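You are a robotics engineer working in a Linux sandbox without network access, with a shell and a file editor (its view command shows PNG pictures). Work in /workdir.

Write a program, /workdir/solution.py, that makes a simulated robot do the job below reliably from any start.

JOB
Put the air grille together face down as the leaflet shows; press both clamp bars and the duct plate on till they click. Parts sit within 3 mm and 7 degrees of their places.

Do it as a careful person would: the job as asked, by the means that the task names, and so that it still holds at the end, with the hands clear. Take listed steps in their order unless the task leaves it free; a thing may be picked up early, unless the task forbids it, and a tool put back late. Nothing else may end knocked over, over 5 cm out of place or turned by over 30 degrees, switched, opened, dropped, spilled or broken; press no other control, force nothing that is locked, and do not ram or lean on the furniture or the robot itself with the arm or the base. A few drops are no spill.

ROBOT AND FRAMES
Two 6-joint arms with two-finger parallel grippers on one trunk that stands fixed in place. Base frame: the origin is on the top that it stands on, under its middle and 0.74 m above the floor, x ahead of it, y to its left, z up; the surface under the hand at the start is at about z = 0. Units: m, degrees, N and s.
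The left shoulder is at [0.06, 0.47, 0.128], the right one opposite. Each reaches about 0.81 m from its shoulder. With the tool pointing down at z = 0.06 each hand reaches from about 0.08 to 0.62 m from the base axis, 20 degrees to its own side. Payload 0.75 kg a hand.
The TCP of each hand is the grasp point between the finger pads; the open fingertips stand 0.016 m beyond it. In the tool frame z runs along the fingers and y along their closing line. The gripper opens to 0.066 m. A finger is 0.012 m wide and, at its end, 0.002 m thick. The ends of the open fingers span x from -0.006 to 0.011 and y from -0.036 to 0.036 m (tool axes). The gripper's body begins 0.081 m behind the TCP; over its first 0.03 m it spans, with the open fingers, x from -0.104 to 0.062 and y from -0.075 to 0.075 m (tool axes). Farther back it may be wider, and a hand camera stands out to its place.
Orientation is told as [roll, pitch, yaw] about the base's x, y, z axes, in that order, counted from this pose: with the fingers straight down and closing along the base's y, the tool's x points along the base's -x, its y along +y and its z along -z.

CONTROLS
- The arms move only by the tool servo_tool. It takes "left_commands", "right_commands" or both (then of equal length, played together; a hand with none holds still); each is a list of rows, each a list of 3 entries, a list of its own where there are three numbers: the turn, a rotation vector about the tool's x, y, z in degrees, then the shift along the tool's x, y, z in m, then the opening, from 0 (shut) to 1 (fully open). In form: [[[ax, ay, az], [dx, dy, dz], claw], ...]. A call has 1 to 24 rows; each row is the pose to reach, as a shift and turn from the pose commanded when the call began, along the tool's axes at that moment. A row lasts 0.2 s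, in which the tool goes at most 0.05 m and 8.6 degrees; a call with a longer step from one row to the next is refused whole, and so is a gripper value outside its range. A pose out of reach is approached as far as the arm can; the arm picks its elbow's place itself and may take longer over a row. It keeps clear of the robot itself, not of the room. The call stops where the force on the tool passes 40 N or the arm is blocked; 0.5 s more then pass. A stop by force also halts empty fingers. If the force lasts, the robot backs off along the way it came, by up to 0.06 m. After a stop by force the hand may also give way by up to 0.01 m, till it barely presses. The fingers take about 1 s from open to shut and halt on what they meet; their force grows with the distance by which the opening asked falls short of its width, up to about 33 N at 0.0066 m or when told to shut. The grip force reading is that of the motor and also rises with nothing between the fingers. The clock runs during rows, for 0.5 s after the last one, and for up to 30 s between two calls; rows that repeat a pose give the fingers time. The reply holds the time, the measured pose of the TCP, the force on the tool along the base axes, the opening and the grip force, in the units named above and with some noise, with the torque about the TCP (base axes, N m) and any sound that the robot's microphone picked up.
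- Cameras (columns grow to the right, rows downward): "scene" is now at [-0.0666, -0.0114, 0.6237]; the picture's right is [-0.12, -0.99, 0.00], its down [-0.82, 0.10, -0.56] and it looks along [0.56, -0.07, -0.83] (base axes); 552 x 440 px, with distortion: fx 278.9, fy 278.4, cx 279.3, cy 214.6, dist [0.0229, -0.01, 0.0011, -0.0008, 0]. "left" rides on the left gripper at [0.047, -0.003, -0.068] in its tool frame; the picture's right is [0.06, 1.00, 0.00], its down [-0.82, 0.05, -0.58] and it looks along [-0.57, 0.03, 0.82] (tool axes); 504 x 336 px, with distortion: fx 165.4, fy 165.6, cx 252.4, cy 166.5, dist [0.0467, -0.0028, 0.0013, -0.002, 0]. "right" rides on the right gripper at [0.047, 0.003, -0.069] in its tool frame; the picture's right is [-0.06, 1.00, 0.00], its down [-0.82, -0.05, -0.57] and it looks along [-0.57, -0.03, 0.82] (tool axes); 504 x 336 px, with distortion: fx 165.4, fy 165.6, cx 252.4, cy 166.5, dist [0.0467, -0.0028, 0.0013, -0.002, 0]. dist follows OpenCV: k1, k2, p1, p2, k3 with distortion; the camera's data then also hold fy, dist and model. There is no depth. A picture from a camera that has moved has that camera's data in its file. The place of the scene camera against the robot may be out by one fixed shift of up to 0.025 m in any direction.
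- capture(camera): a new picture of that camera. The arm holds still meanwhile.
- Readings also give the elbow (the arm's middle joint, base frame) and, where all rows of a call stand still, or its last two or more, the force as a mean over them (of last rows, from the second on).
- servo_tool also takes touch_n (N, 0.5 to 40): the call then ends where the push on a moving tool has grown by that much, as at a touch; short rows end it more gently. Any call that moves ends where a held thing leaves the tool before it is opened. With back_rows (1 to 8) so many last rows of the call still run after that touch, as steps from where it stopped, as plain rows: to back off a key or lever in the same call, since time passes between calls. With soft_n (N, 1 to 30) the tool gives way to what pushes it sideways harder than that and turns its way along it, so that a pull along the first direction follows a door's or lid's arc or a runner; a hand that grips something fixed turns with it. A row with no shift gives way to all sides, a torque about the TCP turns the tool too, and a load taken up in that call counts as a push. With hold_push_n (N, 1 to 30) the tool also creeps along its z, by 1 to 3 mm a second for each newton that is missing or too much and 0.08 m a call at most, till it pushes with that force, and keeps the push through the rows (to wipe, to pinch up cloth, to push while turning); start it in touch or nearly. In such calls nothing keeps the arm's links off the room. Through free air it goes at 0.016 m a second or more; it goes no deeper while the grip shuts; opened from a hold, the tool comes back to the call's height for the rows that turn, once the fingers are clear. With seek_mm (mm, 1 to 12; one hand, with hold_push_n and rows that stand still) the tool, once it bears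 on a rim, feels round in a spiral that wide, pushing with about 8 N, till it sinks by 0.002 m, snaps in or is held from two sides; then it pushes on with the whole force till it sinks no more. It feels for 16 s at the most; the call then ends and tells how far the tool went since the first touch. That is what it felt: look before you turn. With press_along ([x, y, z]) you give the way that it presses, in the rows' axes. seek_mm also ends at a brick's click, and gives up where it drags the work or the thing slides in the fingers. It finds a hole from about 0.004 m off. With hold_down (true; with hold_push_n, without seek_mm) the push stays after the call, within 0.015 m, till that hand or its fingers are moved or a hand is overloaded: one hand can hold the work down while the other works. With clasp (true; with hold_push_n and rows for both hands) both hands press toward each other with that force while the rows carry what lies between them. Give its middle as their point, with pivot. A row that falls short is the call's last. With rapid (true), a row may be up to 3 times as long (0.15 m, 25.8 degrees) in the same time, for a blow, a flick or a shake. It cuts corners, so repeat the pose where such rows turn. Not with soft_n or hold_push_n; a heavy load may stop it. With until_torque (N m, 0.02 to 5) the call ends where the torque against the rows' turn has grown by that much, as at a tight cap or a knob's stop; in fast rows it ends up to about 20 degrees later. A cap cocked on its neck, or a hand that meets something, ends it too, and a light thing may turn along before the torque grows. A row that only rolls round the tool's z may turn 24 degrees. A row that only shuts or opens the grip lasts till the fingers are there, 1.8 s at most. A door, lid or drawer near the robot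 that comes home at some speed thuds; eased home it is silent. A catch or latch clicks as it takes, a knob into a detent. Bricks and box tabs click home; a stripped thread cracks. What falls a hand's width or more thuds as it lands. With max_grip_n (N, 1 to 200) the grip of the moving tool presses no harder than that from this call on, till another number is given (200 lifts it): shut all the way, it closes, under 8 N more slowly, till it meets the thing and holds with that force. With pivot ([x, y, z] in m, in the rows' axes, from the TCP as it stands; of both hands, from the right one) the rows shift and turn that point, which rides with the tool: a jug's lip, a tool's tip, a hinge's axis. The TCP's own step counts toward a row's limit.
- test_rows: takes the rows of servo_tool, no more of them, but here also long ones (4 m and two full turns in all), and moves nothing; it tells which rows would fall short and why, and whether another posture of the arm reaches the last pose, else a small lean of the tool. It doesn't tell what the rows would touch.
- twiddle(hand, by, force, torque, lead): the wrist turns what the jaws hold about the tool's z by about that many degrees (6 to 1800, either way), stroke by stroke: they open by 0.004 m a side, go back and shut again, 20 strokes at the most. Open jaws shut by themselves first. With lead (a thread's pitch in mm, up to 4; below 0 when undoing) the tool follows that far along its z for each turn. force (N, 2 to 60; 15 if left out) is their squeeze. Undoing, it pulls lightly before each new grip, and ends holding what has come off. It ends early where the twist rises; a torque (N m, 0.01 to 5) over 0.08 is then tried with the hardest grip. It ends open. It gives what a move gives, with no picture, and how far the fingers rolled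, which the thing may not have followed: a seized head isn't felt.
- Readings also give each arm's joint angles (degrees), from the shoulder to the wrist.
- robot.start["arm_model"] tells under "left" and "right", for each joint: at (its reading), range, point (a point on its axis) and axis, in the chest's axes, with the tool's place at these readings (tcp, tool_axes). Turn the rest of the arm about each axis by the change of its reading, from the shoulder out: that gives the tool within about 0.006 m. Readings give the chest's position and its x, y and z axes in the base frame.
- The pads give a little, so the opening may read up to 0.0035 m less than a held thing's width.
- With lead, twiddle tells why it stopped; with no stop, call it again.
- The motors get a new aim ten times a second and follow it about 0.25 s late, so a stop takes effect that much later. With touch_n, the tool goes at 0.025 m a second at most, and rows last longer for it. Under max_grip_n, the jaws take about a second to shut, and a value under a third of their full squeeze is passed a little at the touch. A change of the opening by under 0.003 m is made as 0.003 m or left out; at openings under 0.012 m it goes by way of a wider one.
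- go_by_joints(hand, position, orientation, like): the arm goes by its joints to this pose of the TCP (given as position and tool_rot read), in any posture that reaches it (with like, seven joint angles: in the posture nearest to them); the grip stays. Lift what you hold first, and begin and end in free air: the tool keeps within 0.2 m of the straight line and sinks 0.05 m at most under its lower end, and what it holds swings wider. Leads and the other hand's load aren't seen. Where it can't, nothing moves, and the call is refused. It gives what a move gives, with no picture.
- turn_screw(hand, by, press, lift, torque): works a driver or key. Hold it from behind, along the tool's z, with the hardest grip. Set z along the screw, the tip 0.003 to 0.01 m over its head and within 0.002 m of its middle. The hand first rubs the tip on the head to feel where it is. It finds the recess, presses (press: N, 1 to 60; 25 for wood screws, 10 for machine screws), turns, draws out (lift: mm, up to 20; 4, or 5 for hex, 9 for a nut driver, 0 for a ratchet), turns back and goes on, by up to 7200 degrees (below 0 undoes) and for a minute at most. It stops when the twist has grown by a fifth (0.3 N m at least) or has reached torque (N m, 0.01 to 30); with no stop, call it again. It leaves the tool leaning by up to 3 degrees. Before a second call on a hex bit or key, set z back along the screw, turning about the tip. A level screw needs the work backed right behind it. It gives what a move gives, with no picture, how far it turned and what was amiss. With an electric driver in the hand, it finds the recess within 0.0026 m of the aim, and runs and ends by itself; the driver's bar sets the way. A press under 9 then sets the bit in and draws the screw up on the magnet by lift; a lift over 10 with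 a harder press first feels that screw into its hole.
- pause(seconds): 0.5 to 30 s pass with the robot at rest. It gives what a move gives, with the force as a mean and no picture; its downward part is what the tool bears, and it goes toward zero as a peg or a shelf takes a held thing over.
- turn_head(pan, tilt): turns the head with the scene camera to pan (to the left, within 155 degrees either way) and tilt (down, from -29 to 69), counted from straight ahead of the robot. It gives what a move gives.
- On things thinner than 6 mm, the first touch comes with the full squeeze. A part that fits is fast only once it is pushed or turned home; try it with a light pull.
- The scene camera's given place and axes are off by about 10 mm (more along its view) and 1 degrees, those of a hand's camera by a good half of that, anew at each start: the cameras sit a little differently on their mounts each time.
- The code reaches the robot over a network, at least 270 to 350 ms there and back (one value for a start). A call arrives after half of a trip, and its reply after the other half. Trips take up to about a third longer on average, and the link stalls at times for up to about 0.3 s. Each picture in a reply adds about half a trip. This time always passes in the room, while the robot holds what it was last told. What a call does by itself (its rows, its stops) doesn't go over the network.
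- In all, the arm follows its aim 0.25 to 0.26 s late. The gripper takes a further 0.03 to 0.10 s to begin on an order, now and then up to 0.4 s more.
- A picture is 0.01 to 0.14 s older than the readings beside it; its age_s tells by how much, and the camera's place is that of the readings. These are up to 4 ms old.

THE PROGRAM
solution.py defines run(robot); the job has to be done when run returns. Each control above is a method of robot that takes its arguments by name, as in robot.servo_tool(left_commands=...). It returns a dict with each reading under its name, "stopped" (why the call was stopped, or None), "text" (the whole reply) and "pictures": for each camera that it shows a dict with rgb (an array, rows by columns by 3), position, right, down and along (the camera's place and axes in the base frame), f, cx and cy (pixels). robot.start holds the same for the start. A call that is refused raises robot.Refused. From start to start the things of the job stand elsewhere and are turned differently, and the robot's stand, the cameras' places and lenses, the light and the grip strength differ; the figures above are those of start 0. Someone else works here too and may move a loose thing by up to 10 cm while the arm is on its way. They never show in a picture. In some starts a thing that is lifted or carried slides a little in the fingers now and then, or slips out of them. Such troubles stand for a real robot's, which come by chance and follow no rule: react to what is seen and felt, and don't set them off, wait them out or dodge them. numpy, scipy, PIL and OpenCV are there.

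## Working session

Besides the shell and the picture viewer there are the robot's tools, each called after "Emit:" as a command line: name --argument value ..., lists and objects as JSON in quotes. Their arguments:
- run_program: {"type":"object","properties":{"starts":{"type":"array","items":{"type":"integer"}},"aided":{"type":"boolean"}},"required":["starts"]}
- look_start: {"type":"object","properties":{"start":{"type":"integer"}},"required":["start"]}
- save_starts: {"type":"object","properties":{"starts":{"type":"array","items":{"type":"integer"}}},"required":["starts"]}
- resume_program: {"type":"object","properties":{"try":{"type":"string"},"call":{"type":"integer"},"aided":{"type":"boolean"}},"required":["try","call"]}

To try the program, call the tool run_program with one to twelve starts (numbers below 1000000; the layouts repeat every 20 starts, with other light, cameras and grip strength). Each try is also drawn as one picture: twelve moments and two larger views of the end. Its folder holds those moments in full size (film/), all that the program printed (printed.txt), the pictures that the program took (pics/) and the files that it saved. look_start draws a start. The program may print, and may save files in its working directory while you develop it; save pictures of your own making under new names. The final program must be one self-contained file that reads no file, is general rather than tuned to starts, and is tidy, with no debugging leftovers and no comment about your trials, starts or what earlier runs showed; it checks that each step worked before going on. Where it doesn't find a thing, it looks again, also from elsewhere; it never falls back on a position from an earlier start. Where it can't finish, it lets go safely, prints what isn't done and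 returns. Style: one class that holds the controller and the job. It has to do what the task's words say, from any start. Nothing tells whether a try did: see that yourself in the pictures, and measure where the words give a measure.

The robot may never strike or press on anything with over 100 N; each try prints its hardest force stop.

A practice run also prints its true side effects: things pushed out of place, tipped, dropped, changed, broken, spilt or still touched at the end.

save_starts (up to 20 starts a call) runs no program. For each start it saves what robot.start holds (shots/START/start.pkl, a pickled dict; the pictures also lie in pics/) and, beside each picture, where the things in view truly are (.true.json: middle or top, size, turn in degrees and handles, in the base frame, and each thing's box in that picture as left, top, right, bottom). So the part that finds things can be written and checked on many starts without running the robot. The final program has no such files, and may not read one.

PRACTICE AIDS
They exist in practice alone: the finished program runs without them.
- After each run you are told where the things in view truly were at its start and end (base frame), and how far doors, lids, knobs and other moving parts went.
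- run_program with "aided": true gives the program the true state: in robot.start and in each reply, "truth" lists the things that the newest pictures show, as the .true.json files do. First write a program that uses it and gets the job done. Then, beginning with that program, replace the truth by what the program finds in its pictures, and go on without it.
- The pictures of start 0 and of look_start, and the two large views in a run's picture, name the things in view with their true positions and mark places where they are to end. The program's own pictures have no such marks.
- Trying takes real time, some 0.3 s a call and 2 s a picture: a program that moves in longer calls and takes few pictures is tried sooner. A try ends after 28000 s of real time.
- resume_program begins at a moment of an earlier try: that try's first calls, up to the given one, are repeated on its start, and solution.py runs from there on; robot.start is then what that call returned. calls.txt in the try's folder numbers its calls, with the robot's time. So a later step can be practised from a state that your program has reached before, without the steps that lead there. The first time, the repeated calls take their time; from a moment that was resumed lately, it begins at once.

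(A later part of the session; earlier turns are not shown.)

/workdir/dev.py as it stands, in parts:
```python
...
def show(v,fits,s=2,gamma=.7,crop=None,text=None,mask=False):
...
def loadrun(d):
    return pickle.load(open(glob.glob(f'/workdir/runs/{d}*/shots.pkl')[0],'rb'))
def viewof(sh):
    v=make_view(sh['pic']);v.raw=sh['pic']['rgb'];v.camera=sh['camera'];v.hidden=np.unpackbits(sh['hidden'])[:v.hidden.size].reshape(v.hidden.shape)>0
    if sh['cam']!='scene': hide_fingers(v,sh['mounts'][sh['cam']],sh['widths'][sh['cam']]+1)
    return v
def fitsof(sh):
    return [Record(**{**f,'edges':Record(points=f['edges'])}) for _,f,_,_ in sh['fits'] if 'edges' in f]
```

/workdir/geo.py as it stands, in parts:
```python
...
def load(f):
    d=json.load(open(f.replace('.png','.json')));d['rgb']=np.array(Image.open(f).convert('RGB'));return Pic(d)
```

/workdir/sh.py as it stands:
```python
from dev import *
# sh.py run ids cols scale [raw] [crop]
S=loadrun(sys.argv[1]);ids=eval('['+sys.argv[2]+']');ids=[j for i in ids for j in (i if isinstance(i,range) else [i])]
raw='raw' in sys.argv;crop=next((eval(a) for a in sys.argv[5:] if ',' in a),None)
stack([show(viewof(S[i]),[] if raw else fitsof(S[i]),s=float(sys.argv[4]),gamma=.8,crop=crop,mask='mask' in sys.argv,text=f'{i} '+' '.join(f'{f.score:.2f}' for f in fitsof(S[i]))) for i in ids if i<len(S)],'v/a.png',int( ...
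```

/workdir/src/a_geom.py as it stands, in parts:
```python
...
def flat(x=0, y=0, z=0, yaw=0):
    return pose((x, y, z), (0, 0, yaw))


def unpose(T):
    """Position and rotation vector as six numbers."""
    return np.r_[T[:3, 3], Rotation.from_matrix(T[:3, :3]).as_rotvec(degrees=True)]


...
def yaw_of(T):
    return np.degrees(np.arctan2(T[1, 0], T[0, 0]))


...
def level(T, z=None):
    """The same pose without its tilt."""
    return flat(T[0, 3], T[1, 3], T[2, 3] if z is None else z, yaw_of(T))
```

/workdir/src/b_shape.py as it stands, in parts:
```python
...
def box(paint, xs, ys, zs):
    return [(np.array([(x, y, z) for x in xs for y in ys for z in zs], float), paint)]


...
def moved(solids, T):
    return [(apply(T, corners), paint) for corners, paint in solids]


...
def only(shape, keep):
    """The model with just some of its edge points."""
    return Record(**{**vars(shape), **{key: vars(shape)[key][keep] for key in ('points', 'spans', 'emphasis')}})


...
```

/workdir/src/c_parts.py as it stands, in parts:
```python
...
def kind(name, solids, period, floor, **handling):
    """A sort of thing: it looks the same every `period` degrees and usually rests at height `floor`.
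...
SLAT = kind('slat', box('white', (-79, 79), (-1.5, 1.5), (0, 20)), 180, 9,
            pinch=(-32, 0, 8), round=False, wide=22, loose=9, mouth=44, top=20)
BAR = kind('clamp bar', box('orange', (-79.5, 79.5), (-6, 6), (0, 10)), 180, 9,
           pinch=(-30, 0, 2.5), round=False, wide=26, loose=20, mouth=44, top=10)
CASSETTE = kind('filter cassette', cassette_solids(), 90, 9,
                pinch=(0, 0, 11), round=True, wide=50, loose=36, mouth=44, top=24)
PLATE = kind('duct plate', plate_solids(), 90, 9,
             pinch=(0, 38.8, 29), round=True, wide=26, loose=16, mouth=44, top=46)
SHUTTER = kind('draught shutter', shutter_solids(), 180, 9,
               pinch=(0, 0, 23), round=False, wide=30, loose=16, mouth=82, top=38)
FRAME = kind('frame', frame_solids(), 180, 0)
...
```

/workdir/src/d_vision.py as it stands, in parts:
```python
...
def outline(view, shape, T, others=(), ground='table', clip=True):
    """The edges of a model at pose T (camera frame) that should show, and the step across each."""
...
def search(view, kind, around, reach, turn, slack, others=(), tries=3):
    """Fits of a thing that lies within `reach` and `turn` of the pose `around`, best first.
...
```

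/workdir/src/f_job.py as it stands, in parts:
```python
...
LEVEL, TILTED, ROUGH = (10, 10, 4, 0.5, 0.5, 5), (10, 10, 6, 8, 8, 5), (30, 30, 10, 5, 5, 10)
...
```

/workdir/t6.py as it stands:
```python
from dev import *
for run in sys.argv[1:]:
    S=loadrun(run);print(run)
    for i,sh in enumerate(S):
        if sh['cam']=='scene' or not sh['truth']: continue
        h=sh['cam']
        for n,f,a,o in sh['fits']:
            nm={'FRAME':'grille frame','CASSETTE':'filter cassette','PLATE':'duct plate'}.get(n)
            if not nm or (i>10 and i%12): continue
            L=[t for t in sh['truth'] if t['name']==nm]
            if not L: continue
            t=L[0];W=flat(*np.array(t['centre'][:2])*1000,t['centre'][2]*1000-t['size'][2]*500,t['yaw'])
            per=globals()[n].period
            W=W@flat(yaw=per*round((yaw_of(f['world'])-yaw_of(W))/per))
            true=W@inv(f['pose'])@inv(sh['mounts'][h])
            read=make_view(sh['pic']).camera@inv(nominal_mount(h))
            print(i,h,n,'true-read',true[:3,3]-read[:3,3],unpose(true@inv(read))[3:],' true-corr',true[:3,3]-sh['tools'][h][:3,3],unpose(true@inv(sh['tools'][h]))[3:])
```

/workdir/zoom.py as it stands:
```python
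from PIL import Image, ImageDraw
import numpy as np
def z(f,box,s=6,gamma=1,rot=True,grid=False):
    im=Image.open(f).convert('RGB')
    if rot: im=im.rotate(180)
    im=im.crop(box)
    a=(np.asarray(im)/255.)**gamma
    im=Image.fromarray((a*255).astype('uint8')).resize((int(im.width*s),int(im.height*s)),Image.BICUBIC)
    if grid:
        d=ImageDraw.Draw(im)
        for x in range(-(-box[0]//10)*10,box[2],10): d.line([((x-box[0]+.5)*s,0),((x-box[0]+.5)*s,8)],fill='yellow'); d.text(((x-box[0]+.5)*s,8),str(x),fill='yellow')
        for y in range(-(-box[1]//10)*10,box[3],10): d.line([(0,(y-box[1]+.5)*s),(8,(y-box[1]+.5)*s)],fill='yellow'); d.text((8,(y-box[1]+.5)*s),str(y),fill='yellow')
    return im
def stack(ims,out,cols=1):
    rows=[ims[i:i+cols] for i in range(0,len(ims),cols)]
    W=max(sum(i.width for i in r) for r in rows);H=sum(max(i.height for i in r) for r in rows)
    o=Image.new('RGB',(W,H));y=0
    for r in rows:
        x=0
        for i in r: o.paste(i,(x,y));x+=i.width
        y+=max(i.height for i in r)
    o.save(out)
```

View /workdir/v/a.png

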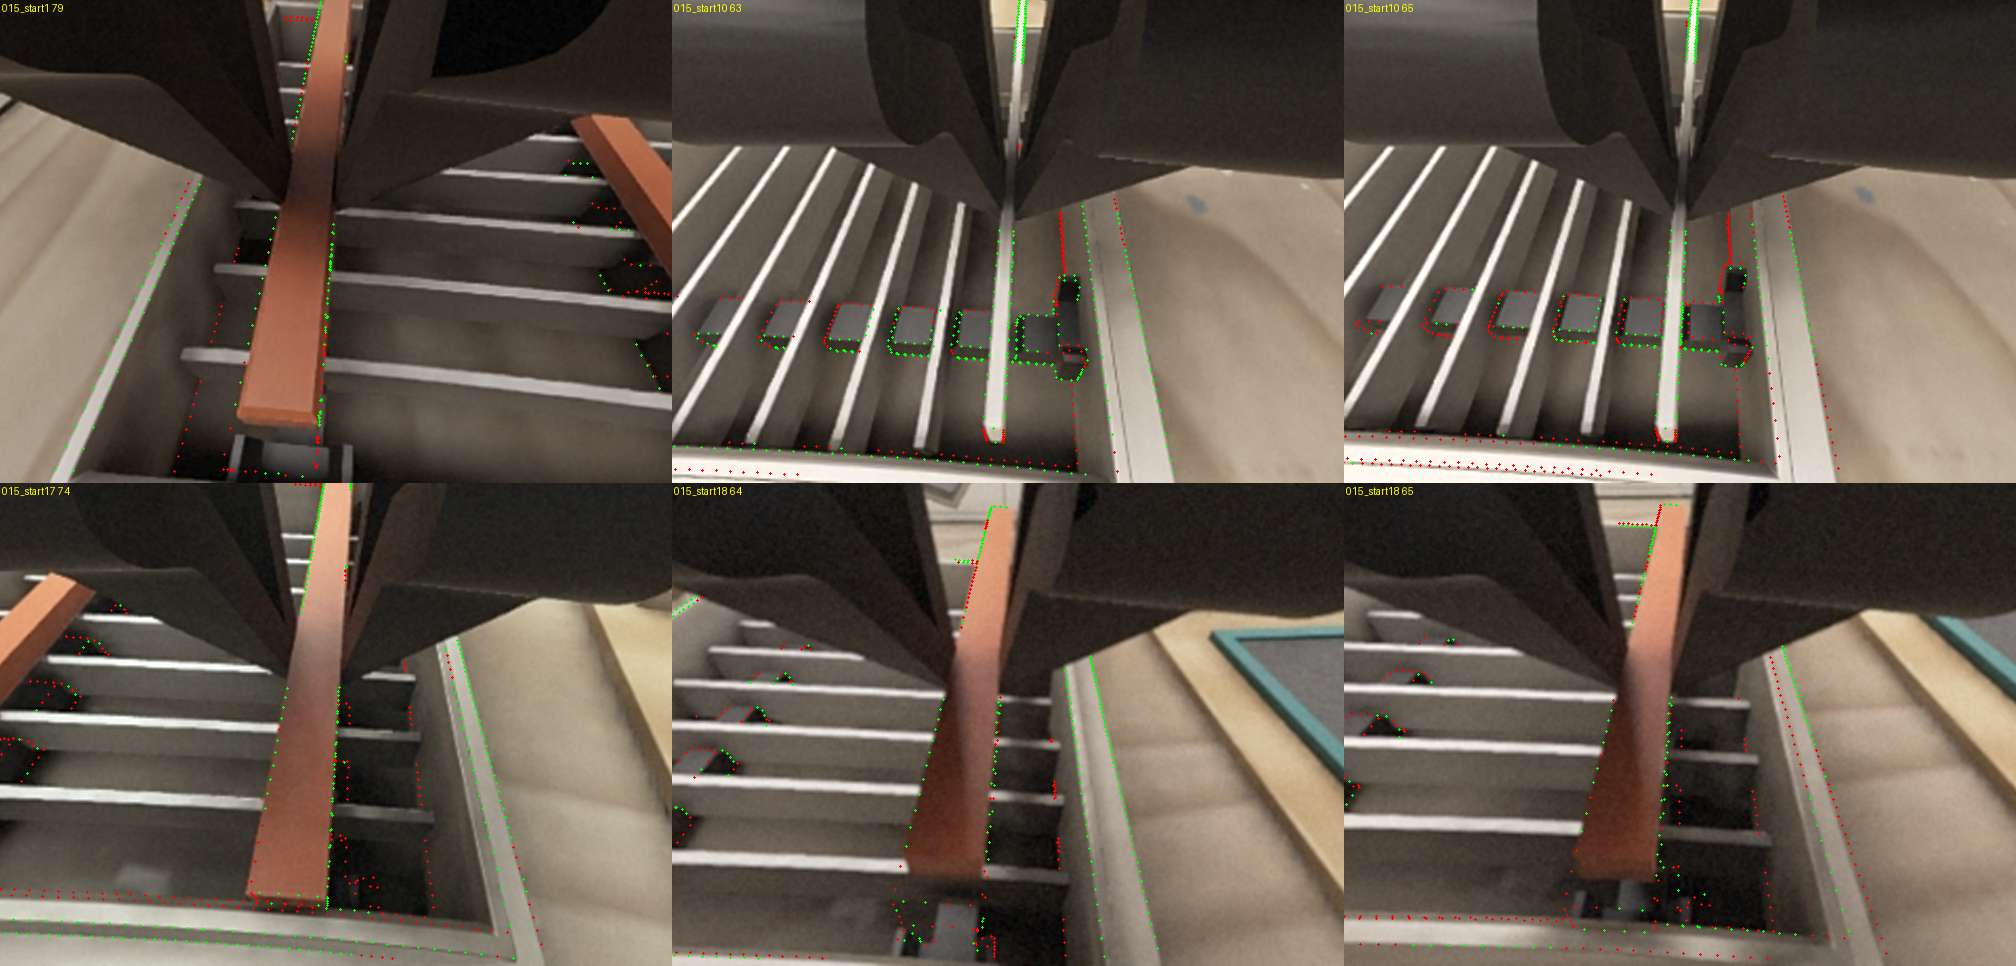

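```bash
cd /workdir
cat > h0.py <<'E'
# collects measure shots into a data set
from dev import *
NM=dict(SLAT='grille slat',BAR='clamp bar',SHUTTER='draught shutter',PLATE='duct plate',CASSETTE='filter cassette',FRAME='grille frame')
def tpose(t): return flat(*np.array(t['centre'][:2])*1000,t['centre'][2]*1000-t['size'][2]*500,t['yaw']+90*('bar' in t['name']))
def nearest(sh,n,W):
    L=[t for t in sh['truth'] or [] if t['name']==NM[n]]
    if not L: return None
    t=min(L,key=lambda t:norm(np.array(t['centre'][:2])*1000-W[:2,3]));T=tpose(t);p=globals()[n].period
    if n in('SLAT','BAR'): T[2,3]=t['centre'][2]*1000-globals()[n].top/2
    return T@flat(yaw=p*round((yaw_of(W)-yaw_of(T))/p))
if __name__=='__main__':
  D=[]
  for d in sorted(glob.glob('runs/01[45]_*')):
    S=loadrun(d[5:]+'/')if 0 else pickle.load(open(d+'/shots.pkl','rb'))
    for i,sh in enumerate(S):
        F=sh['fits']
        if len(F)==2 and F[0][0] is None and F[1][0]=='FRAME':
            n,f,around,others=F[1];kindn=others[-1][0]
            if kindn not in('SLAT','BAR'): continue
            a,b=nearest(sh,'FRAME',f['world']),nearest(sh,kindn,others[-1][1])
            if a is None or b is None: continue
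            D.append(dict(run=d[5:],i=i,sh={k:v for k,v in sh.items() if k not in('fits','truth')},kind=kindn,around=around,old=f['world'],held=others[-1][1],
                          fitted=[(m,inv(around)@P) for m,P in others[:-1]],rel=inv(a)@b,oldscore=f['score'],heldfit=F[0][1]['pose'],heldstart=F[0][2]))
  pickle.dump(D,open('h0.pkl','wb'));print(len(D))
  for k in('SLAT','BAR'):
    for n in range(9):
        E=np.array([unpose(inv(d['rel'])@inv(d['old'])@d['held']) for d in D if d['kind']==k and len(d['fitted'])==n])
        if len(E): print(k,n,len(E),'mean',E.mean(0),'sd',E.std(0),'max',abs(E).max(0)[:3])
E
python h0.py
```

```text
430
SLAT 0 48 mean [ 0.13 -0.13  2.02  0.05 -0.02 -0.05] sd [1.11 0.51 3.64 0.27 0.69 0.37] max [ 3.52  1.2  15.17]
SLAT 1 48 mean [-0.24 -1.78  3.4   0.03 -0.1   0.07] sd [ 1.2   5.77 10.92  0.37  0.65  0.49] max [ 3.44 22.31 55.93]
SLAT 2 51 mean [-0.33 -1.99  4.15  0.02 -0.17  0.01] sd [ 1.02  6.16 12.08  0.33  0.62  0.37] max [ 3.61 22.29 56.81]
SLAT 3 50 mean [-0.84 -2.7   5.04 -0.01 -0.12  0.02] sd [ 1.95  6.95 13.19  0.36  0.72  0.44] max [ 6.11 20.48 58.82]
SLAT 4 49 mean [ 0.05 -2.06  3.46  0.05 -0.21  0.01] sd [ 1.09  6.17 11.1   0.33  0.64  0.33] max [ 3.67 21.13 57.65]
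SLAT 5 53 mean [ 0.07 -2.05  3.73  0.05 -0.18 -0.08] sd [ 1.08  6.01 10.48  0.36  0.78  0.41] max [ 2.91 21.8  57.35]
SLAT 6 52 mean [ 0.5  -2.23  4.53  0.03 -0.09 -0.14] sd [ 1.07  6.07 11.73  0.41  0.65  0.42] max [ 2.86 20.18 60.35]
BAR 7 40 mean [ 0.88 -0.19  0.06  0.09 -0.06 -0.14] sd [2.24 0.94 1.76 0.47 0.86 0.43] max [7.88 3.88 5.75]
BAR 8 39 mean [-0.06 -0.21  0.41  0.02  0.03  0.14] sd [2.5  1.49 2.1  0.57 0.89 0.45] max [8.93 5.32 5.55]
```

```bash
cd /workdir && python - <<'E'
s=open('h0.py').read()
s=s.replace('''def nearest(sh,n,W):''','''def nearest(sh,n,W,off=0):''').replace("norm(np.array(t['centre'][:2])*1000-W[:2,3]))","norm(tpose(t)[:3,3]-W[:3,3]-off))")
s=s.replace('''a,b=nearest(sh,'FRAME',f['world']),nearest(sh,kindn,others[-1][1])
            if a is None or b is None: continue''','''a=nearest(sh,'FRAME',f['world'])
            if a is None: continue
            b=nearest(sh,kindn,others[-1][1],a[:3,3]-f['world'][:3,3])
            if b is None or norm((inv(inv(a)@b)@inv(f['world'])@others[-1][1])[:3,3])>14: continue''')
open('h0.py','w').write(s)
E
python h0.py
cat > h1.py <<'E'
from dev import *
from multiprocessing import Pool
D=pickle.load(open('h0.pkl','rb'));cache={}
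def work(fitted,mode):
    key=(mode,)+tuple((m,)+tuple(T[:2,3].round()) for m,T in fitted)
    if key not in cache:
        sol=list(FRAME.shape.solids)
        for m,T in fitted:
            T=flat(*T[:3,3].round(),round(yaw_of(T)))
            sol+=moved(globals()[m].shape.solids,T)
            if m=='SLAT': sol+=moved(box('mesh',(-81,81),(-20,20),(-4,-3.5)),T)
        K=kind('frame',sol,180,0);P=K.shape.points;K.shape.emphasis[:]=1
        keep=(P[:,2]>0.6)|(abs(P[:,:2]).max(1)>90)
        if mode>=1:
            ys=[T[1,3] for m,T in fitted if m=='SLAT']
            if ys: keep&=~((P[:,2]<20)&(abs(P[:,0])<80.5)&(P[:,1]>min(ys)-21)&(P[:,1]<max(ys)+8)&(abs(P[:,1])<80.5))
        K.shape=only(K.shape,keep);cache[key]=K
    return cache[key]
def one(a):
    d,mode,slack=a;v=viewof(d['sh']);K=work(d['fitted'],mode);hk=globals()[d['kind']]
    fs=search(v,K,level(d['around']),10,2,slack,[(hk.shape,d['held'])],2)
    f=fs[0];return np.r_[unpose(inv(d['rel'])@inv(f.world)@d['held']),f.score]
def report(D,R):
    for k,ns in(('SLAT',(0,)),('SLAT',(1,2)),('SLAT',(3,4)),('SLAT',(5,6)),('BAR',(7,)),('BAR',(8,))):
        E=np.array([r for d,r in zip(D,R) if d['kind']==k and len(d['fitted']) in ns])
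        print(k,ns,len(E),'mean',E.mean(0),'sd',E.std(0)[:6],'max',abs(E).max(0)[:3],'minscore %.2f'%E[:,6].min())
if __name__=='__main__':
  D=[d for j,d in enumerate(D) if d['kind']=='BAR' or j%2]
  for mode,slack in((0,LEVEL:=(10,10,4,.5,.5,5)),(1,LEVEL),(1,(10,10,2,.2,.2,5))):
    with Pool(2) as p: R=p.map(one,[(d,mode,slack) for d in D])
    print(mode,slack);report(D,R)
  pickle.dump((D,R),open('h1.pkl','wb'))
E
export OMP_NUM_THREADS=1 OPENBLAS_NUM_THREADS=1; time python h1.py
```

```text
427
SLAT 0 45 mean [ 0.18 -0.13  1.16  0.03 -0.05 -0.03] sd [1.12 0.52 1.53 0.25 0.7  0.37] max [3.52 1.2  9.76]
SLAT 1 48 mean [-0.15 -0.03  0.63  0.03 -0.1   0.09] sd [1.13 0.47 0.84 0.37 0.65 0.49] max [3.44 1.02 2.43]
SLAT 2 51 mean [-0.25  0.07  0.68  0.02 -0.17  0.01] sd [0.93 0.5  0.82 0.33 0.62 0.37] max [3.61 1.01 2.24]
SLAT 3 50 mean [-0.67  0.12  0.88 -0.01 -0.12  0.04] sd [1.89 0.38 1.57 0.36 0.72 0.44] max [6.11 1.   5.15]
SLAT 4 49 mean [ 0.09  0.1   0.77  0.05 -0.21  0.01] sd [0.92 0.62 0.72 0.33 0.64 0.33] max [2.79 1.38 2.12]
SLAT 5 53 mean [ 0.17 -0.03  1.11  0.05 -0.18 -0.08] sd [1.03 0.58 1.06 0.36 0.78 0.41] max [2.82 1.51 3.18]
SLAT 6 52 mean [ 0.44  0.04  1.28  0.03 -0.09 -0.14] sd [1.04 0.61 0.87 0.41 0.65 0.42] max [3.21 1.24 2.72]
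BAR 7 40 mean [ 0.88 -0.19  0.06  0.09 -0.06 -0.14] sd [2.24 0.94 1.76 0.47 0.86 0.43] max [7.88 3.88 5.75]
BAR 8 39 mean [-0.06 -0.21  0.41  0.02  0.03  0.14] sd [2.5  1.49 2.1  0.57 0.89 0.45] max [8.93 5.32 5.55]
0 (10, 10, 4, 0.5, 0.5, 5)
SLAT (0,) 21 mean [ 0.15 -0.18  0.96  0.06  0.03 -0.01  0.63] sd [0.87 0.51 0.75 0.27 0.85 0.4 ] max [1.89 0.85 2.29] minscore 0.56
SLAT (1, 2) 49 mean [-0.19 -0.04  0.65  0.04 -0.09  0.04  0.64] sd [0.98 0.45 0.82 0.35 0.62 0.46] max [3.43 1.15 2.43] minscore 0.46
SLAT (3, 4) 49 mean [-0.19  0.11  0.58 -0.   -0.16  0.08  0.64] sd [1.4  0.46 1.46 0.41 0.6  0.43] max [5.68 1.13 6.02] minscore 0.50
SLAT (5, 6) 53 mean [ 0.24 -0.03  0.44 -0.05 -0.54 -0.12  0.68] sd [0.74 0.43 0.91 0.38 1.07 0.31] max [1.69 0.99 2.15] minscore 0.47
BAR (7,) 40 mean [ 0.87 -0.07 -0.36  0.07  0.   -0.14  0.71] sd [2.22 0.51 1.48 0.6  0.95 0.43] max [7.88 1.49 3.48] minscore 0.61
BAR (8,) 39 mean [-0.19  0.11 -0.54 -0.1  -0.1   0.16  0.63] sd [1.98 0.56 1.28 0.65 1.05 0.49] max [5.49 2.03 3.12] minscore 0.47
1 (10, 10, 4, 0.5, 0.5, 5)
SLAT (0,) 21 mean [ 0.15 -0.18  0.96  0.06  0.03 -0.01  0.63] sd [0.87 0.51 0.75 0.27 0.85 0.4 ] max [1.89 0.85 2.29] minscore 0.56
SLAT (1, 2) 49 mean [-0.19 -0.04  0.64  0.04 -0.12  0.03  0.64] sd [0.97 0.44 0.79 0.35 0.61 0.48] max [3.42 1.05 2.41] minscore 0.50
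SLAT (3, 4) 49 mean [-0.18  0.12  0.53  0.02 -0.15  0.06  0.66] sd [1.4  0.48 1.48 0.42 0.61 0.43] max [5.66 1.14 6.06] minscore 0.56
SLAT (5, 6) 53 mean [ 0.22 -0.03  0.37 -0.04 -0.53 -0.13  0.72] sd [0.74 0.45 0.92 0.4  1.05 0.29] max [1.68 1.37 2.06] minscore 0.56
BAR (7,) 40 mean [ 0.85 -0.04 -0.38  0.04  0.12 -0.12  0.78] sd [2.21 0.51 1.41 0.6  1.01 0.43] max [7.76 1.32 3.32] minscore 0.70
BAR (8,) 39 mean [-0.23  0.09 -0.38 -0.03 -0.19  0.19  0.69] sd [2.05 0.65 1.41 0.67 1.05 0.49] max [5.51 2.01 3.08] minscore 0.56
1 (10, 10, 2, 0.2, 0.2, 5)
SLAT (0,) 21 mean [ 0.17 -0.18  0.74  0.07 -0.01 -0.01  0.63] sd [0.87 0.46 0.82 0.28 0.68 0.39] max [1.87 0.77 2.1 ] minscore 0.55
SLAT (1, 2) 49 mean [-0.2  -0.03  0.5   0.05 -0.07  0.02  0.63] sd [0.97 0.42 0.84 0.33 0.6  0.49] max [3.4  0.98 2.21] minscore 0.49
SLAT (3, 4) 49 mean [-0.16  0.1   0.46  0.04 -0.08  0.06  0.66] sd [1.4  0.48 1.53 0.41 0.64 0.43] max [5.65 1.13 6.08] minscore 0.56
SLAT (5, 6) 53 mean [ 0.24 -0.04  0.32 -0.03 -0.46 -0.15  0.72] sd [0.74 0.42 0.92 0.41 1.07 0.3 ] max [1.67 0.98 1.92] minscore 0.58
BAR (7,) 40 mean [ 0.84 -0.05 -0.42  0.04  0.07 -0.13  0.78] sd [2.21 0.51 1.45 0.59 0.94 0.42] max [7.82 1.44 3.42] minscore 0.69
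BAR (8,) 39 mean [-0.18  0.14 -0.59 -0.1   0.01  0.18  0.69] sd [2.06 0.65 1.47 0.67 0.91 0.47] max [5.52 1.94 3.15] minscore 0.57
real	2m36.703s
user	4m59.307s
sys	0m8.986s
```

```bash
cd /workdir && cat > h2.py <<'E'
from dev import *
D,R=pickle.load(open('h1.pkl','rb'))
g={}
for d,r in zip(D,R): g.setdefault((d['run'],d['kind'],len(d['fitted'])),[]).append((d,r))
ims=[]
for k,L in g.items():
    x=np.array([r[0] for d,r in L])
    if abs(x).max()>2.2:
        print(k,[d['i'] for d,r in L],x,np.array([r[2] for d,r in L]))
        d,r=L[abs(x).argmax()];v=viewof(d['sh']);K=globals()[d['kind']]
        e=outline(v,K.shape,d['heldfit']);f=Record(pose=d['heldfit'],edges=e,found=np.ones(len(e.points)))
        ims.append(show(v,[f],s=2.4,gamma=.8,crop=(217,0,287,270),text=f"{d['run'][4:]} {d['i']} {r[0]:.1f}"))
stack(ims,'v/a.png',12)
E
python h2.py
```

```text
('014_start9', 'SLAT', 1) [19, 21] [-0.64  2.85] [ 0.19 -0.9 ]
('014_start9', 'SLAT', 4) [42, 44] [-0.54  2.75] [ 1.5  -0.16]
('015_start1', 'SLAT', 2) [30, 32] [ 1.4  -2.56] [1.8  0.88]
('015_start1', 'BAR', 8) [77, 78, 79, 80, 81, 82] [-5.52 -4.6  -4.71 -4.09 -4.25 -4.24] [1.83 2.11 1.72 1.53 2.28 2.41]
('015_start10', 'SLAT', 1) [19, 21, 23] [-0.27 -0.81 -3.4 ] [0.83 1.64 0.38]
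('015_start18', 'SLAT', 3) [33, 35] [-5.61 -5.65] [1.12 4.28]
('015_start18', 'BAR', 7) [64, 65, 66, 67] [6.61 6.6  7.16 7.82] [ 3.2   3.42  2.77 -0.78]
('015_start7', 'BAR', 8) [69, 70, 71, 72, 73, 74] [0.62 0.14 0.97 0.31 1.2  2.9 ] [-1.64 -1.64 -3.15 -2.81 -2.98 -2.09]
```

View /workdir/v/a.png

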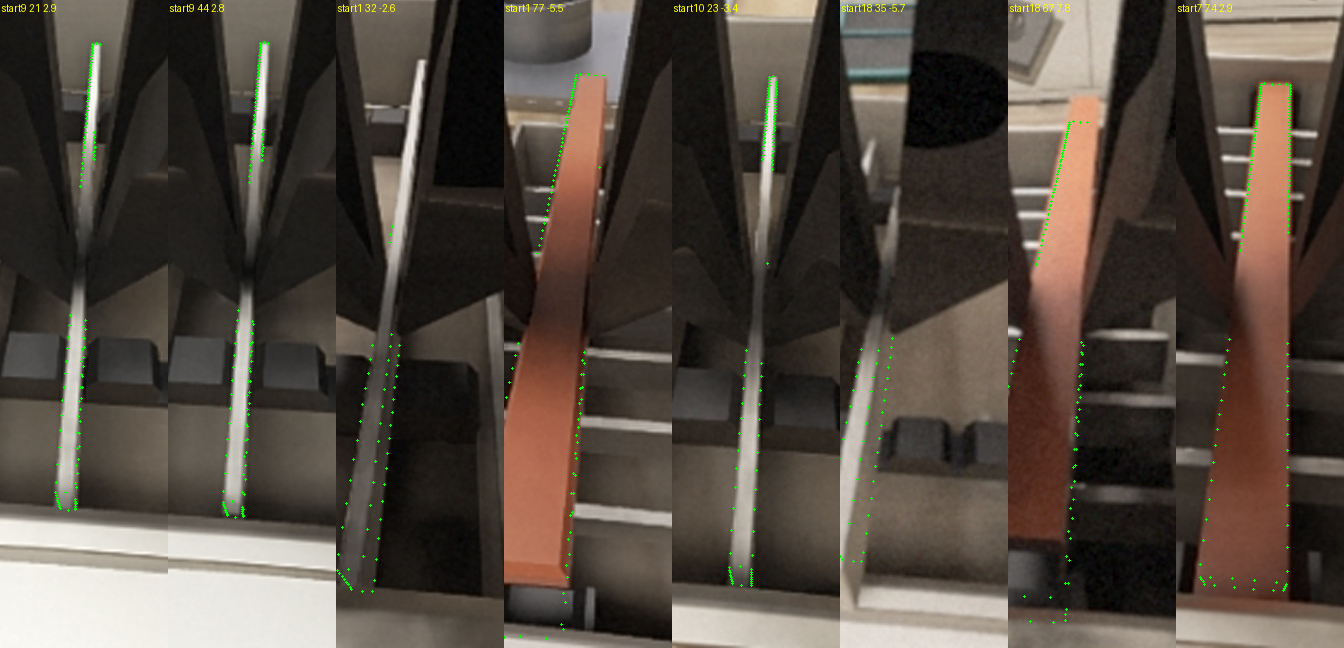

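```bash
cd /workdir && grep -A1 "look 7[3456] " runs/015_start1/dev.txt | cut -c1-150 | grep -v "^--"; grep -A1 "look \(6[23]\|3[01]\) " runs/015_start18/dev.txt | cut -c1-150| grep -v "^--"; cat > t9.py <<'E'
from dev import *
ims=[]
for run,ids in (('015_start1',(74,75,76,)),('015_start18',(62,63,30,31))):
    S=loadrun(run)
    for i in ids: ims.append(show(viewof(S[i]),fitsof(S[i]),s=2.1,gamma=.8,crop=(192,0,312,270),text=f'{run} {i}'))
stack(ims,'v/a.png',7)
E
python t9.py
```

```text
  look 73 left #278 t=517.7 real=357
   held sc 0.75 seen 173 d [-0.4 -0.2  0.2  0.1  0.6 -0.1] tot [ 0.3 -0.1  1.   0.4  0.1 -0.1] spr [0.1 0.6 0.3]
  look 74 left #291 t=545.6 real=372
   search frame 12 sc 0.60 seen 562 d [ 1.8 -3.3  0.4  0.2 -0.3  0.6] [0.36]
  look 75 left #293 t=551.5 real=374
   search clamp bar 20 sc 0.90 seen 288 d [-4.5  0.1 -3.   0.3 -0.2 -0.6] [0.78]
  look 76 left #295 t=554.3 real=375
   search clamp bar 6 sc 0.73 seen 317 d [ 2.5  0.6 -2.7  0.2 -0.6 -0.1] []
  look 30 left #94 t=207.9 real=188
   search slat 12 sc 0.85 seen 266 d [-0.2 -0.3 -0.7 -0.4  0.8 -0. ] [0.64]
  look 31 left #96 t=211.0 real=190
   search slat 6 sc 0.72 seen 276 d [ 0.2 -0.2  2.2  0.4 -0.1  0.2] []
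  look 62 left #217 t=422.3 real=309
   search clamp bar 20 sc 0.89 seen 244 d [  0.6 -17.3  -1.   -0.5  -0.   -2.3] [0.86]
  look 63 left #219 t=425.3 real=310
   search clamp bar 6 sc 0.79 seen 267 d [ 9.2  1.4  5.1 -0.3 -0.3 -0. ] [0.57]
```

View /workdir/v/a.png

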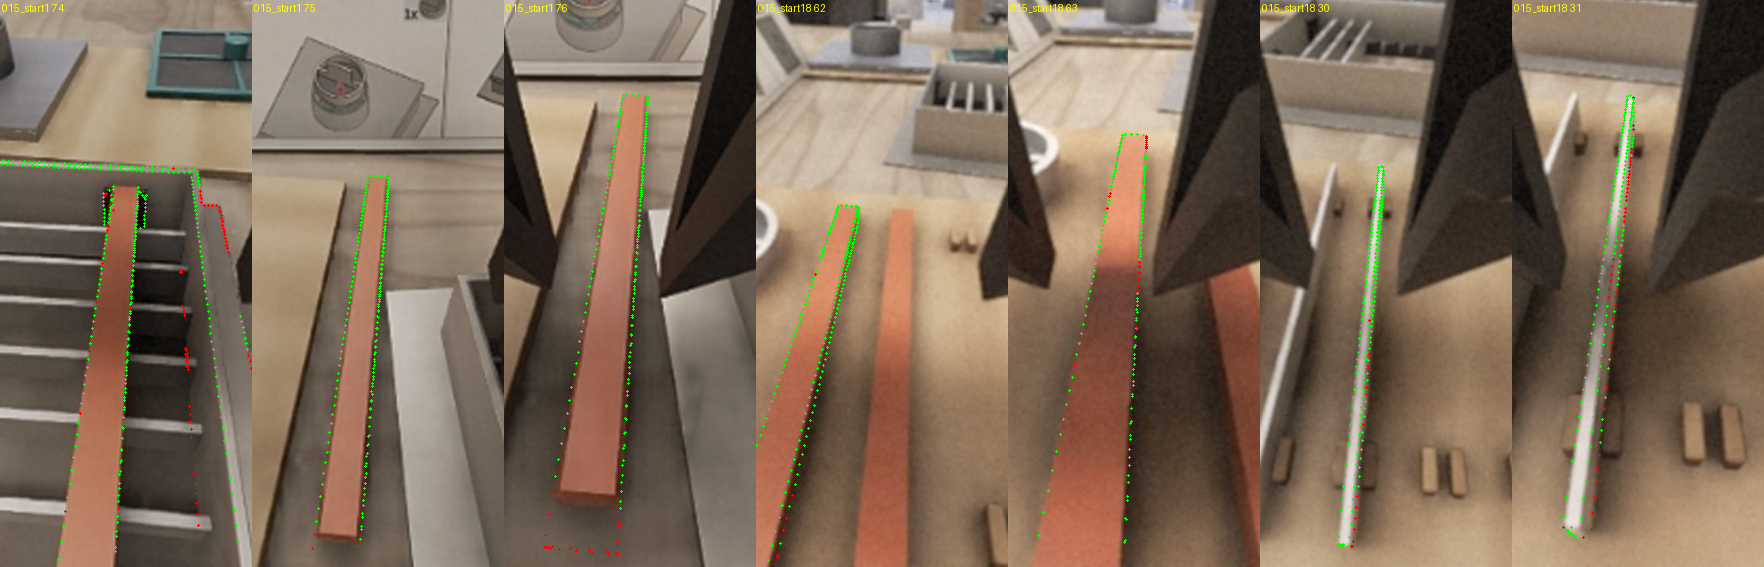

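```bash
cd /workdir && sed -n '/look 31 left/,/look 37 left/p' runs/015_start18/dev.txt | cut -c1-150; grep -h "held sc" runs/015_*/dev.txt | python -c "
import sys,re,numpy as np
n=0
for l in sys.stdin:
    d=np.array(re.search(r' d \[(.*?)\]',l).group(1).split(),float);n+=1
    if abs(d).max()>1.6: print(l.strip()[:130])
print(n)"; grep -h '!!' runs/015_*/dev.txt | cut -c1-120 | sed 's/#[0-9]* //' | sort | uniq -c; grep -h offsets runs/015_start{9,3}/dev.txt
```

```text
  look 31 left #96 t=211.0 real=190
   search slat 6 sc 0.72 seen 276 d [ 0.2 -0.2  2.2  0.4 -0.1  0.2] []
  grip 0 -> 1.8 #99 33.0
  look 32 left #102 t=223.0 real=195
   held sc 0.43 seen 67 d [-1.9 -0.3  0.1  0.1  0.2  0.1] tot [-1.9 -0.3  0.1  0.1  0.2  0.1] spr [0.4 0.8 0.6]
   search frame 12 sc 0.57 seen 1445 d [ 0.2 -0.  -0.1  0.1  0.1 -0.2] [0.37]
   MEASURE [-0.7  0.8 58.1  0.3 -0.3  0.1] truth [ 2.8  1.4 56. ] yaw 0 tilt 1 F [-4.2, 8.0, -3.0]
  look 33 left #108 t=232.3 real=201
   held sc 0.45 seen 65 d [-1.5  0.1 -0.   0.   0.3 -0.1] tot [-3.4 -0.2  0.1  0.2  0.6  0.1] spr [0.3 0.8 0.6]
   search frame 12 sc 0.53 seen 1461 d [-0.4  0.1  0.7  0.2  0.2 -0. ] [0.4]
   MEASURE [-1.5 -0.2 41.2 -0.2  0.3  0.2] truth [ 4.1 -0.4 40. ] yaw 0 tilt 0 F [6.0, -10.2, 1.2]
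  look 34 left #110 t=235.3 real=204
   held sc 0.45 seen 65 d [ 0.5  0.   0.  -0.  -0.7  0.1] tot [-3.  -0.2  0.1  0.1 -0.2  0.2] spr [0.5 0.8 0.9]
   search frame 12 sc 0.53 seen 1512 d [ 0.8  0.8 -0.4  0.1 -0.2 -0. ] [0.4]
   MEASURE [ 0.1  0.  43.1 -0.2 -0.7  0.2] truth [ 5.1 -0.3 42. ] yaw 0 tilt 1 F [1.3, -3.5, 0.8]
  look 35 left #112 t=238.2 real=207
   held sc 0.43 seen 59 d [-0.4  0.1 -0.1 -0.1 -0.1 -0.7] tot [-3.3 -0.   0.   0.  -0.3 -0.5] spr [0.6 0.8 0.9]
   search frame 12 sc 0.52 seen 1399 d [-0.5 -0.8  0.2 -0.3  0.3  0. ] [0.4]
   MEASURE [-0.9  1.5 36.3  0.  -0.4 -0.6] truth [ 4.8  1.7 32. ] yaw 0 tilt 6 F [0.4, -1.3, 0.4]
  look 36 left #119 t=250.2 real=215
   held sc 0.61 seen 64 d [-1.  -0.   0.1  0.  -0.5  0.5] tot [-4.3 -0.1  0.1  0.1 -0.8 -0. ] spr [0.2 0.8 0.4]
   search frame 12 sc 0.45 seen 803 d [ 4.2  1.  -0.7 -0.4 -0.5  0.1] [0.32]
   MEASURE [-5.1  0.3  3.2  0.3  0.3  0.1] truth [1.  0.1 1. ] yaw 0 tilt 1 F [-2.6, 3.2, -0.1]
  grip 9 -> 9.6 #120 0.1
  look 37 left #123 t=256.9 real=219
held sc 0.78 seen 97 d [ 0.8 -0.1 -0.7 -0.1 -2.2  0.1] tot [ 1.5 -0.3 -0.1 -0.1 -2.4 -0.1] spr [0.3 0.5 0.3]
held sc 0.80 seen 96 d [-2.  -0.1 -0.2 -0.   0.4  0.1] tot [-0.8 -0.4 -0.7 -0.1 -1.7  0. ] spr [0.5 0.7 0.4]
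held sc 0.81 seen 98 d [-2.  -0.1 -0.   0.  -0.1  0.1] tot [-1.5 -0.4 -0.  -0.   0.   0.1] spr [0.5 0.7 0.4]
held sc 0.76 seen 92 d [ 1.9 -0.2 -0.6  0.1 -2.9 -0.1] tot [ 1.9 -0.2 -0.6  0.1 -2.9 -0.1] spr [0.3 0.5 0.2]
held sc 0.80 seen 94 d [-2.3  0.  -0.6  0.1  0.5 -0. ] tot [-1.5 -0.2  0.1  0.2  0.5 -0. ] spr [0.4 0.7 0.4]
held sc 0.48 seen 69 d [-1.6 -0.1  0.   0.1  1.8 -0.1] tot [-0.2  0.4 -0.1 -0.1  1.5  0.7] spr [0.2 0.8 0.4]
held sc 0.44 seen 66 d [-2.2 -0.   0.   0.   1.6 -0.1] tot [-1.1  0.4 -0.1 -0.2  0.5  0.6] spr [0.2 0.8 0.4]
held sc 0.78 seen 105 d [ 1.7 -0.1  1.   0.1 -0.4 -0.1] tot [ 1.7 -0.1  1.   0.1 -0.4 -0.1] spr [0.2 0.5 0.3]
held sc 0.83 seen 87 d [-2.6 -0.1 -0.8 -0.1  0.   0.1] tot [-0.9 -0.1 -0.2  0.1 -0.1 -0. ] spr [0.2 0.5 0.3]
held sc 0.83 seen 87 d [-2.1 -0.1 -0.5 -0.1  0.3  0.1] tot [-2.1 -0.2 -0.3  0.1  0.3  0. ] spr [0.2 0.6 0.4]
held sc 0.75 seen 99 d [-0.3  0.  -0.8  0.  -1.8  0.1] tot [-1.5  0.  -0.8  0.2 -1.7 -0.1] spr [0.4 0.7 0.5]
held sc 0.77 seen 102 d [-2.1  0.1 -0.4  0.  -0.3 -0. ] tot [-1.9 -0.  -0.2  0.2 -0.1 -0.1] spr [0.3 0.7 0.5]
held sc 0.87 seen 98 d [-0.9  0.1 -0.1 -0.   2.  -0.3] tot [-0.5  0.1  0.5  0.1  1.6 -0.4] spr [0.3 0.7 0.5]
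held sc 0.76 seen 79 d [-2.4 -0.   0.  -0.   0.6  0. ] tot [-1.6 -0.3  0.1  0.2 -0.   0. ] spr [0.6 0.8 0.9]
held sc 0.76 seen 86 d [-0.1  0.  -0.1 -0.   1.9 -0.2] tot [ 0.7 -0.4  0.1  0.2  1.2 -0.1] spr [0.2 0.8 0.4]
held sc 0.73 seen 215 d [ 1.  -0.3  0.7  0.   2.4 -0.2] tot [ 1.  -0.3  0.7  0.   2.4 -0.2] spr [0.1 0.5 0.3]
held sc 0.75 seen 199 d [ 0.1 -0.1  0.9 -0.   1.8 -0. ] tot [-0.6  0.1  0.9  0.1  0.9  0.3] spr [0.2 0.5 0.2]
held sc 0.61 seen 73 d [ 1.7 -0.1  0.   0.1 -0.   0.1] tot [ 1.7 -0.1  0.   0.1 -0.   0.1] spr [0.4 0.8 0.9]
held sc 0.43 seen 67 d [-1.9 -0.3  0.1  0.1  0.2  0.1] tot [-1.9 -0.3  0.1  0.1  0.2  0.1] spr [0.4 0.8 0.6]
held sc 0.80 seen 69 d [ 0.1  0.2 -0.1 -0.1 -1.8 -0.1] tot [ 1.3 -0.1  0.   0.  -1.  -0.3] spr [0.2 0.8 0.3]
held sc 0.62 seen 92 d [-1.8  0.1  0.3 -0.   0.7  0.3] tot [-1.8  0.1  0.3 -0.   0.7  0.3] spr [0.3 0.5 0.3]
held sc 0.79 seen 95 d [-0.1 -0.1 -0.1  0.  -1.8  0. ] tot [-0.7 -0.   0.4  0.  -1.4  0.2] spr [0.4 0.7 0.5]
held sc 0.71 seen 198 d [ 1.9  0.  -0.9  0.  -1.7 -0.5] tot [ 1.8  0.1 -0.6  0.  -1.  -0.3] spr [0.3 0.6 0.3]
held sc 0.69 seen 355 d [-0.9 -0.7 -0.3  0.1 -0.  -3.3] tot [-0.9 -0.7 -0.3  0.1 -0.  -3.3] spr [0.1 0.1 0.1]
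held sc 0.78 seen 122 d [-3.4  0.1 -0.5 -0.   0.8 -0. ] tot [-3.2 -0.   0.1  0.1  0.7  0. ] spr [0.4 0.7 0.4]
held sc 0.77 seen 121 d [-2.7  0.  -0.5  0.1 -0.2  0.1] tot [-2.4 -0.1 -0.1  0.2 -0.1  0.1] spr [0.4 0.7 0.4]
held sc 0.68 seen 125 d [ 2.   0.1  0.   0.   0.7 -0. ] tot [ 2.1 -0.1  0.2  0.2  0.8  0. ] spr [0.2 0.7 0.5]
held sc 0.78 seen 123 d [-2.1 -0.1 -0.6  0.1  0.2  0.1] tot [-1.7 -0.2 -0.   0.2  0.1  0.2] spr [0.4 0.7 0.4]
held sc 0.77 seen 123 d [-1.8 -0.  -0.7  0.   0.4 -0. ] tot [-1.2 -0.1 -0.1  0.2 -0.   0. ] spr [0.4 0.7 0.5]
held sc 0.66 seen 206 d [ 1.7  0.  -0.4  0.  -1.1 -0. ] tot [ 1.5 -0.3 -1.3  0.1 -1.2 -0.2] spr [0.1 0.5 0.3]
held sc 0.65 seen 205 d [ 1.7  0.1  1.4 -0.1  0.3 -0.2] tot [ 1.  -0.2 -0.2  0.  -0.5 -0.3] spr [0.2 0.6 0.3]
held sc 0.69 seen 364 d [ 0.3  2.1 -0.4  0.1  0.3  3.1] tot [ 0.3  2.1 -0.4  0.1  0.3  3.1] spr [0.1 0.1 0.1]
held sc 0.35 seen 297 d [-4.2 -1.   5.1 -1.9  6.3 -0.8] tot [-4.7 -1.5  4.6 -3.3  6.2 -1. ] spr [0.4 0.4 0.9]
held sc 0.83 seen 93 d [ 1.7 -0.  -0.2 -0.1 -0.3  0. ] tot [ 1.8  0.2  0.2 -0.1 -0.7  0.1] spr [0.5 0.7 0.4]
held sc 0.82 seen 93 d [ 2.1 -0.   0.1 -0.  -0.5  0. ] tot [ 1.9  0.2  0.2 -0.1 -0.8  0.1] spr [0.5 0.7 0.4]
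held sc 0.81 seen 94 d [ 2.3  0.   0.2 -0.  -0.4 -0.1] tot [ 2.1  0.2  0.2  0.  -0.7  0.1] spr [0.5 0.7 0.4]
held sc 0.70 seen 182 d [ 1.2  0.2 -0.4 -0.1 -1.8 -0.2] tot [ 1.2  0.2 -0.4 -0.1 -1.8 -0.2] spr [0.2 0.5 0.3]
held sc 0.74 seen 177 d [-0.9 -0.3  0.1  0.1  2.4  0.5] tot [ 0.3 -0.  -0.3 -0.   0.6  0.2] spr [0.3 0.5 0.2]
held sc 0.80 seen 177 d [ 0.9 -0.8 -1.7  0.1  0.2 -0.2] tot [ 0.6 -0.1 -0.6  0.   0.6 -0. ] spr [0.3 0.6 0.3]
held sc 0.60 seen 347 d [-0.5  1.  -0.3 -0.1  0.8  1.8] tot [-0.5  1.  -0.3 -0.1  0.8  1.8] spr [0.1 0.1 0.1]
377
      1   servo_tool !! None ['heard: snap'] {'hold_push_n': 14}
      3   servo_tool !! None ['heard: snap'] {'hold_push_n': 18}
      7   servo_tool !! None ['heard: snap'] {'hold_push_n': 22}
      2   servo_tool !! None ['heard: snap'] {'hold_push_n': 26}
      1   servo_tool !! stopped in row 5 (right hand): the held thing left the tool; the commanded pose is now the measured
offsets right [ 0.  -0.4  0.3  2.6  1.2  5.2] mount [-4.8  4.   0.3 -0.4 -0.2  0.2]
offsets right [-0.  -0.9  1.   2.7  1.1  4.8] mount [-4.8  4.   0.3 -0.4 -0.2  0.2]
offsets left [ 1.4 -0.3  0.2 -0.3 -5.9 -3.3] mount [ 0.4 -1.9 -5.7  0.1  0.1  0.1]
offsets left [ 1.3 -0.2  0.1 -0.3 -6.  -3.5] mount [ 0.4 -1.9 -5.7  0.1  0.1  0.1]
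offsets right [-0.  -0.1  0.4 -3.  -1.8 -0.7] mount [-0.8 -1.  -8.8 -0.2 -0.   0.1]
offsets right [ 0.   0.2 -0.1 -3.  -1.7 -0.7] mount [-0.8 -1.  -8.8 -0.2 -0.   0.1]
offsets left [ 0.8  0.2  0.  -2.2 -1.7 -1.6] mount [ 2.8  1.6 -9.6 -0.1 -0.   0.1]
offsets left [ 0.7  0.   0.3 -2.1 -1.9 -1.9] mount [ 2.8  1.6 -9.6 -0.1 -0.   0.1]
```

```bash
cd /workdir && python sh.py 015_start0 "89,91" 2 1.3; python t6.py 015_start9 015_start18 | awk 'NR==1||/^(12|36|60|84|96|[0-9]+ right)/' | cut -d' ' -f1-3,10- | cut -c1-150
```

```text
015_start9
1 right FRAME ] [-0.63  3.56 -5.02]  true-corr [  4.79 -11.22   0.57] [-0.61  3.36 -5.07]
2 right FRAME 0.33  3.77 -5.16]  true-corr [14.37 -9.3  -0.84] [ 0.2   0.17 -4.66]
3 right CASSETTE [-0.54  2.02 -6.17]  true-corr [ 7.97 -5.33 -3.36] [ 0.13 -1.39 -0.64]
4 right CASSETTE [ 0.44  4.27 -6.21]  true-corr [11.1  -5.3   0.92] [ 0.4   0.69 -0.39]
12 left FRAME 2.25] [-5.38 -4.36 -1.96]  true-corr [-11.15   5.24  -0.05] [-0.48 -0.49  2.35]
36 left FRAME [-5.35 -3.35 -2.09]  true-corr [-11.08   1.93  -0.89] [ 0.03 -0.02  2.36]
60 left FRAME [-5.52 -1.53 -3.79]  true-corr [-8.36  2.13  0.36] [-0.22 -0.49  2.15]
84 left FRAME [-4.    0.47 -5.65]  true-corr [-13.11  -0.41   2.41] [-0.54  0.11  1.87]
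84 left CASSETTE [-3.83  0.7  -5.66]  true-corr [-11.76  -1.2    1.82] [-0.36  0.33  1.85]
96 left FRAME 6.47] [-3.4   0.58 -5.54]  true-corr [-13.34  -1.74   2.42] [0.05 0.12 2.03]
96 left PLATE [-3.37  0.74 -5.69]  true-corr [-12.57  -1.35   3.21] [0.09 0.27 1.87]
1 right FRAME [ 0.31  2.44 -0.53]  true-corr [ 1.09 -4.7   2.2 ] [ 0.18  2.29 -0.54]
2 right FRAME [ 1.51  1.7  -0.79]  true-corr [ 7.35 -6.33 -1.07] [ 0.84 -0.62 -0.35]
3 right CASSETTE 0.59  2.03 -0.98]  true-corr [ 4.54 -3.37  1.06] [-0.51  0.06  0.04]
4 right CASSETTE 0.14] [ 2.06  1.21 -1.07]  true-corr [ 2.92 -5.66 -1.65] [ 0.51 -0.27 -0.1 ]
12 left FRAME  0.22 -0.83]  true-corr [-1.49  1.2  -0.24] [-0.09  0.14  0.2 ]
36 left FRAME  0.59 -0.61]  true-corr [-0.76  1.65  0.13] [-0.23  0.49  0.21]
60 left FRAME   0.53 -0.67]  true-corr [-1.32  0.72 -1.27] [-0.06  0.32  0.1 ]
```

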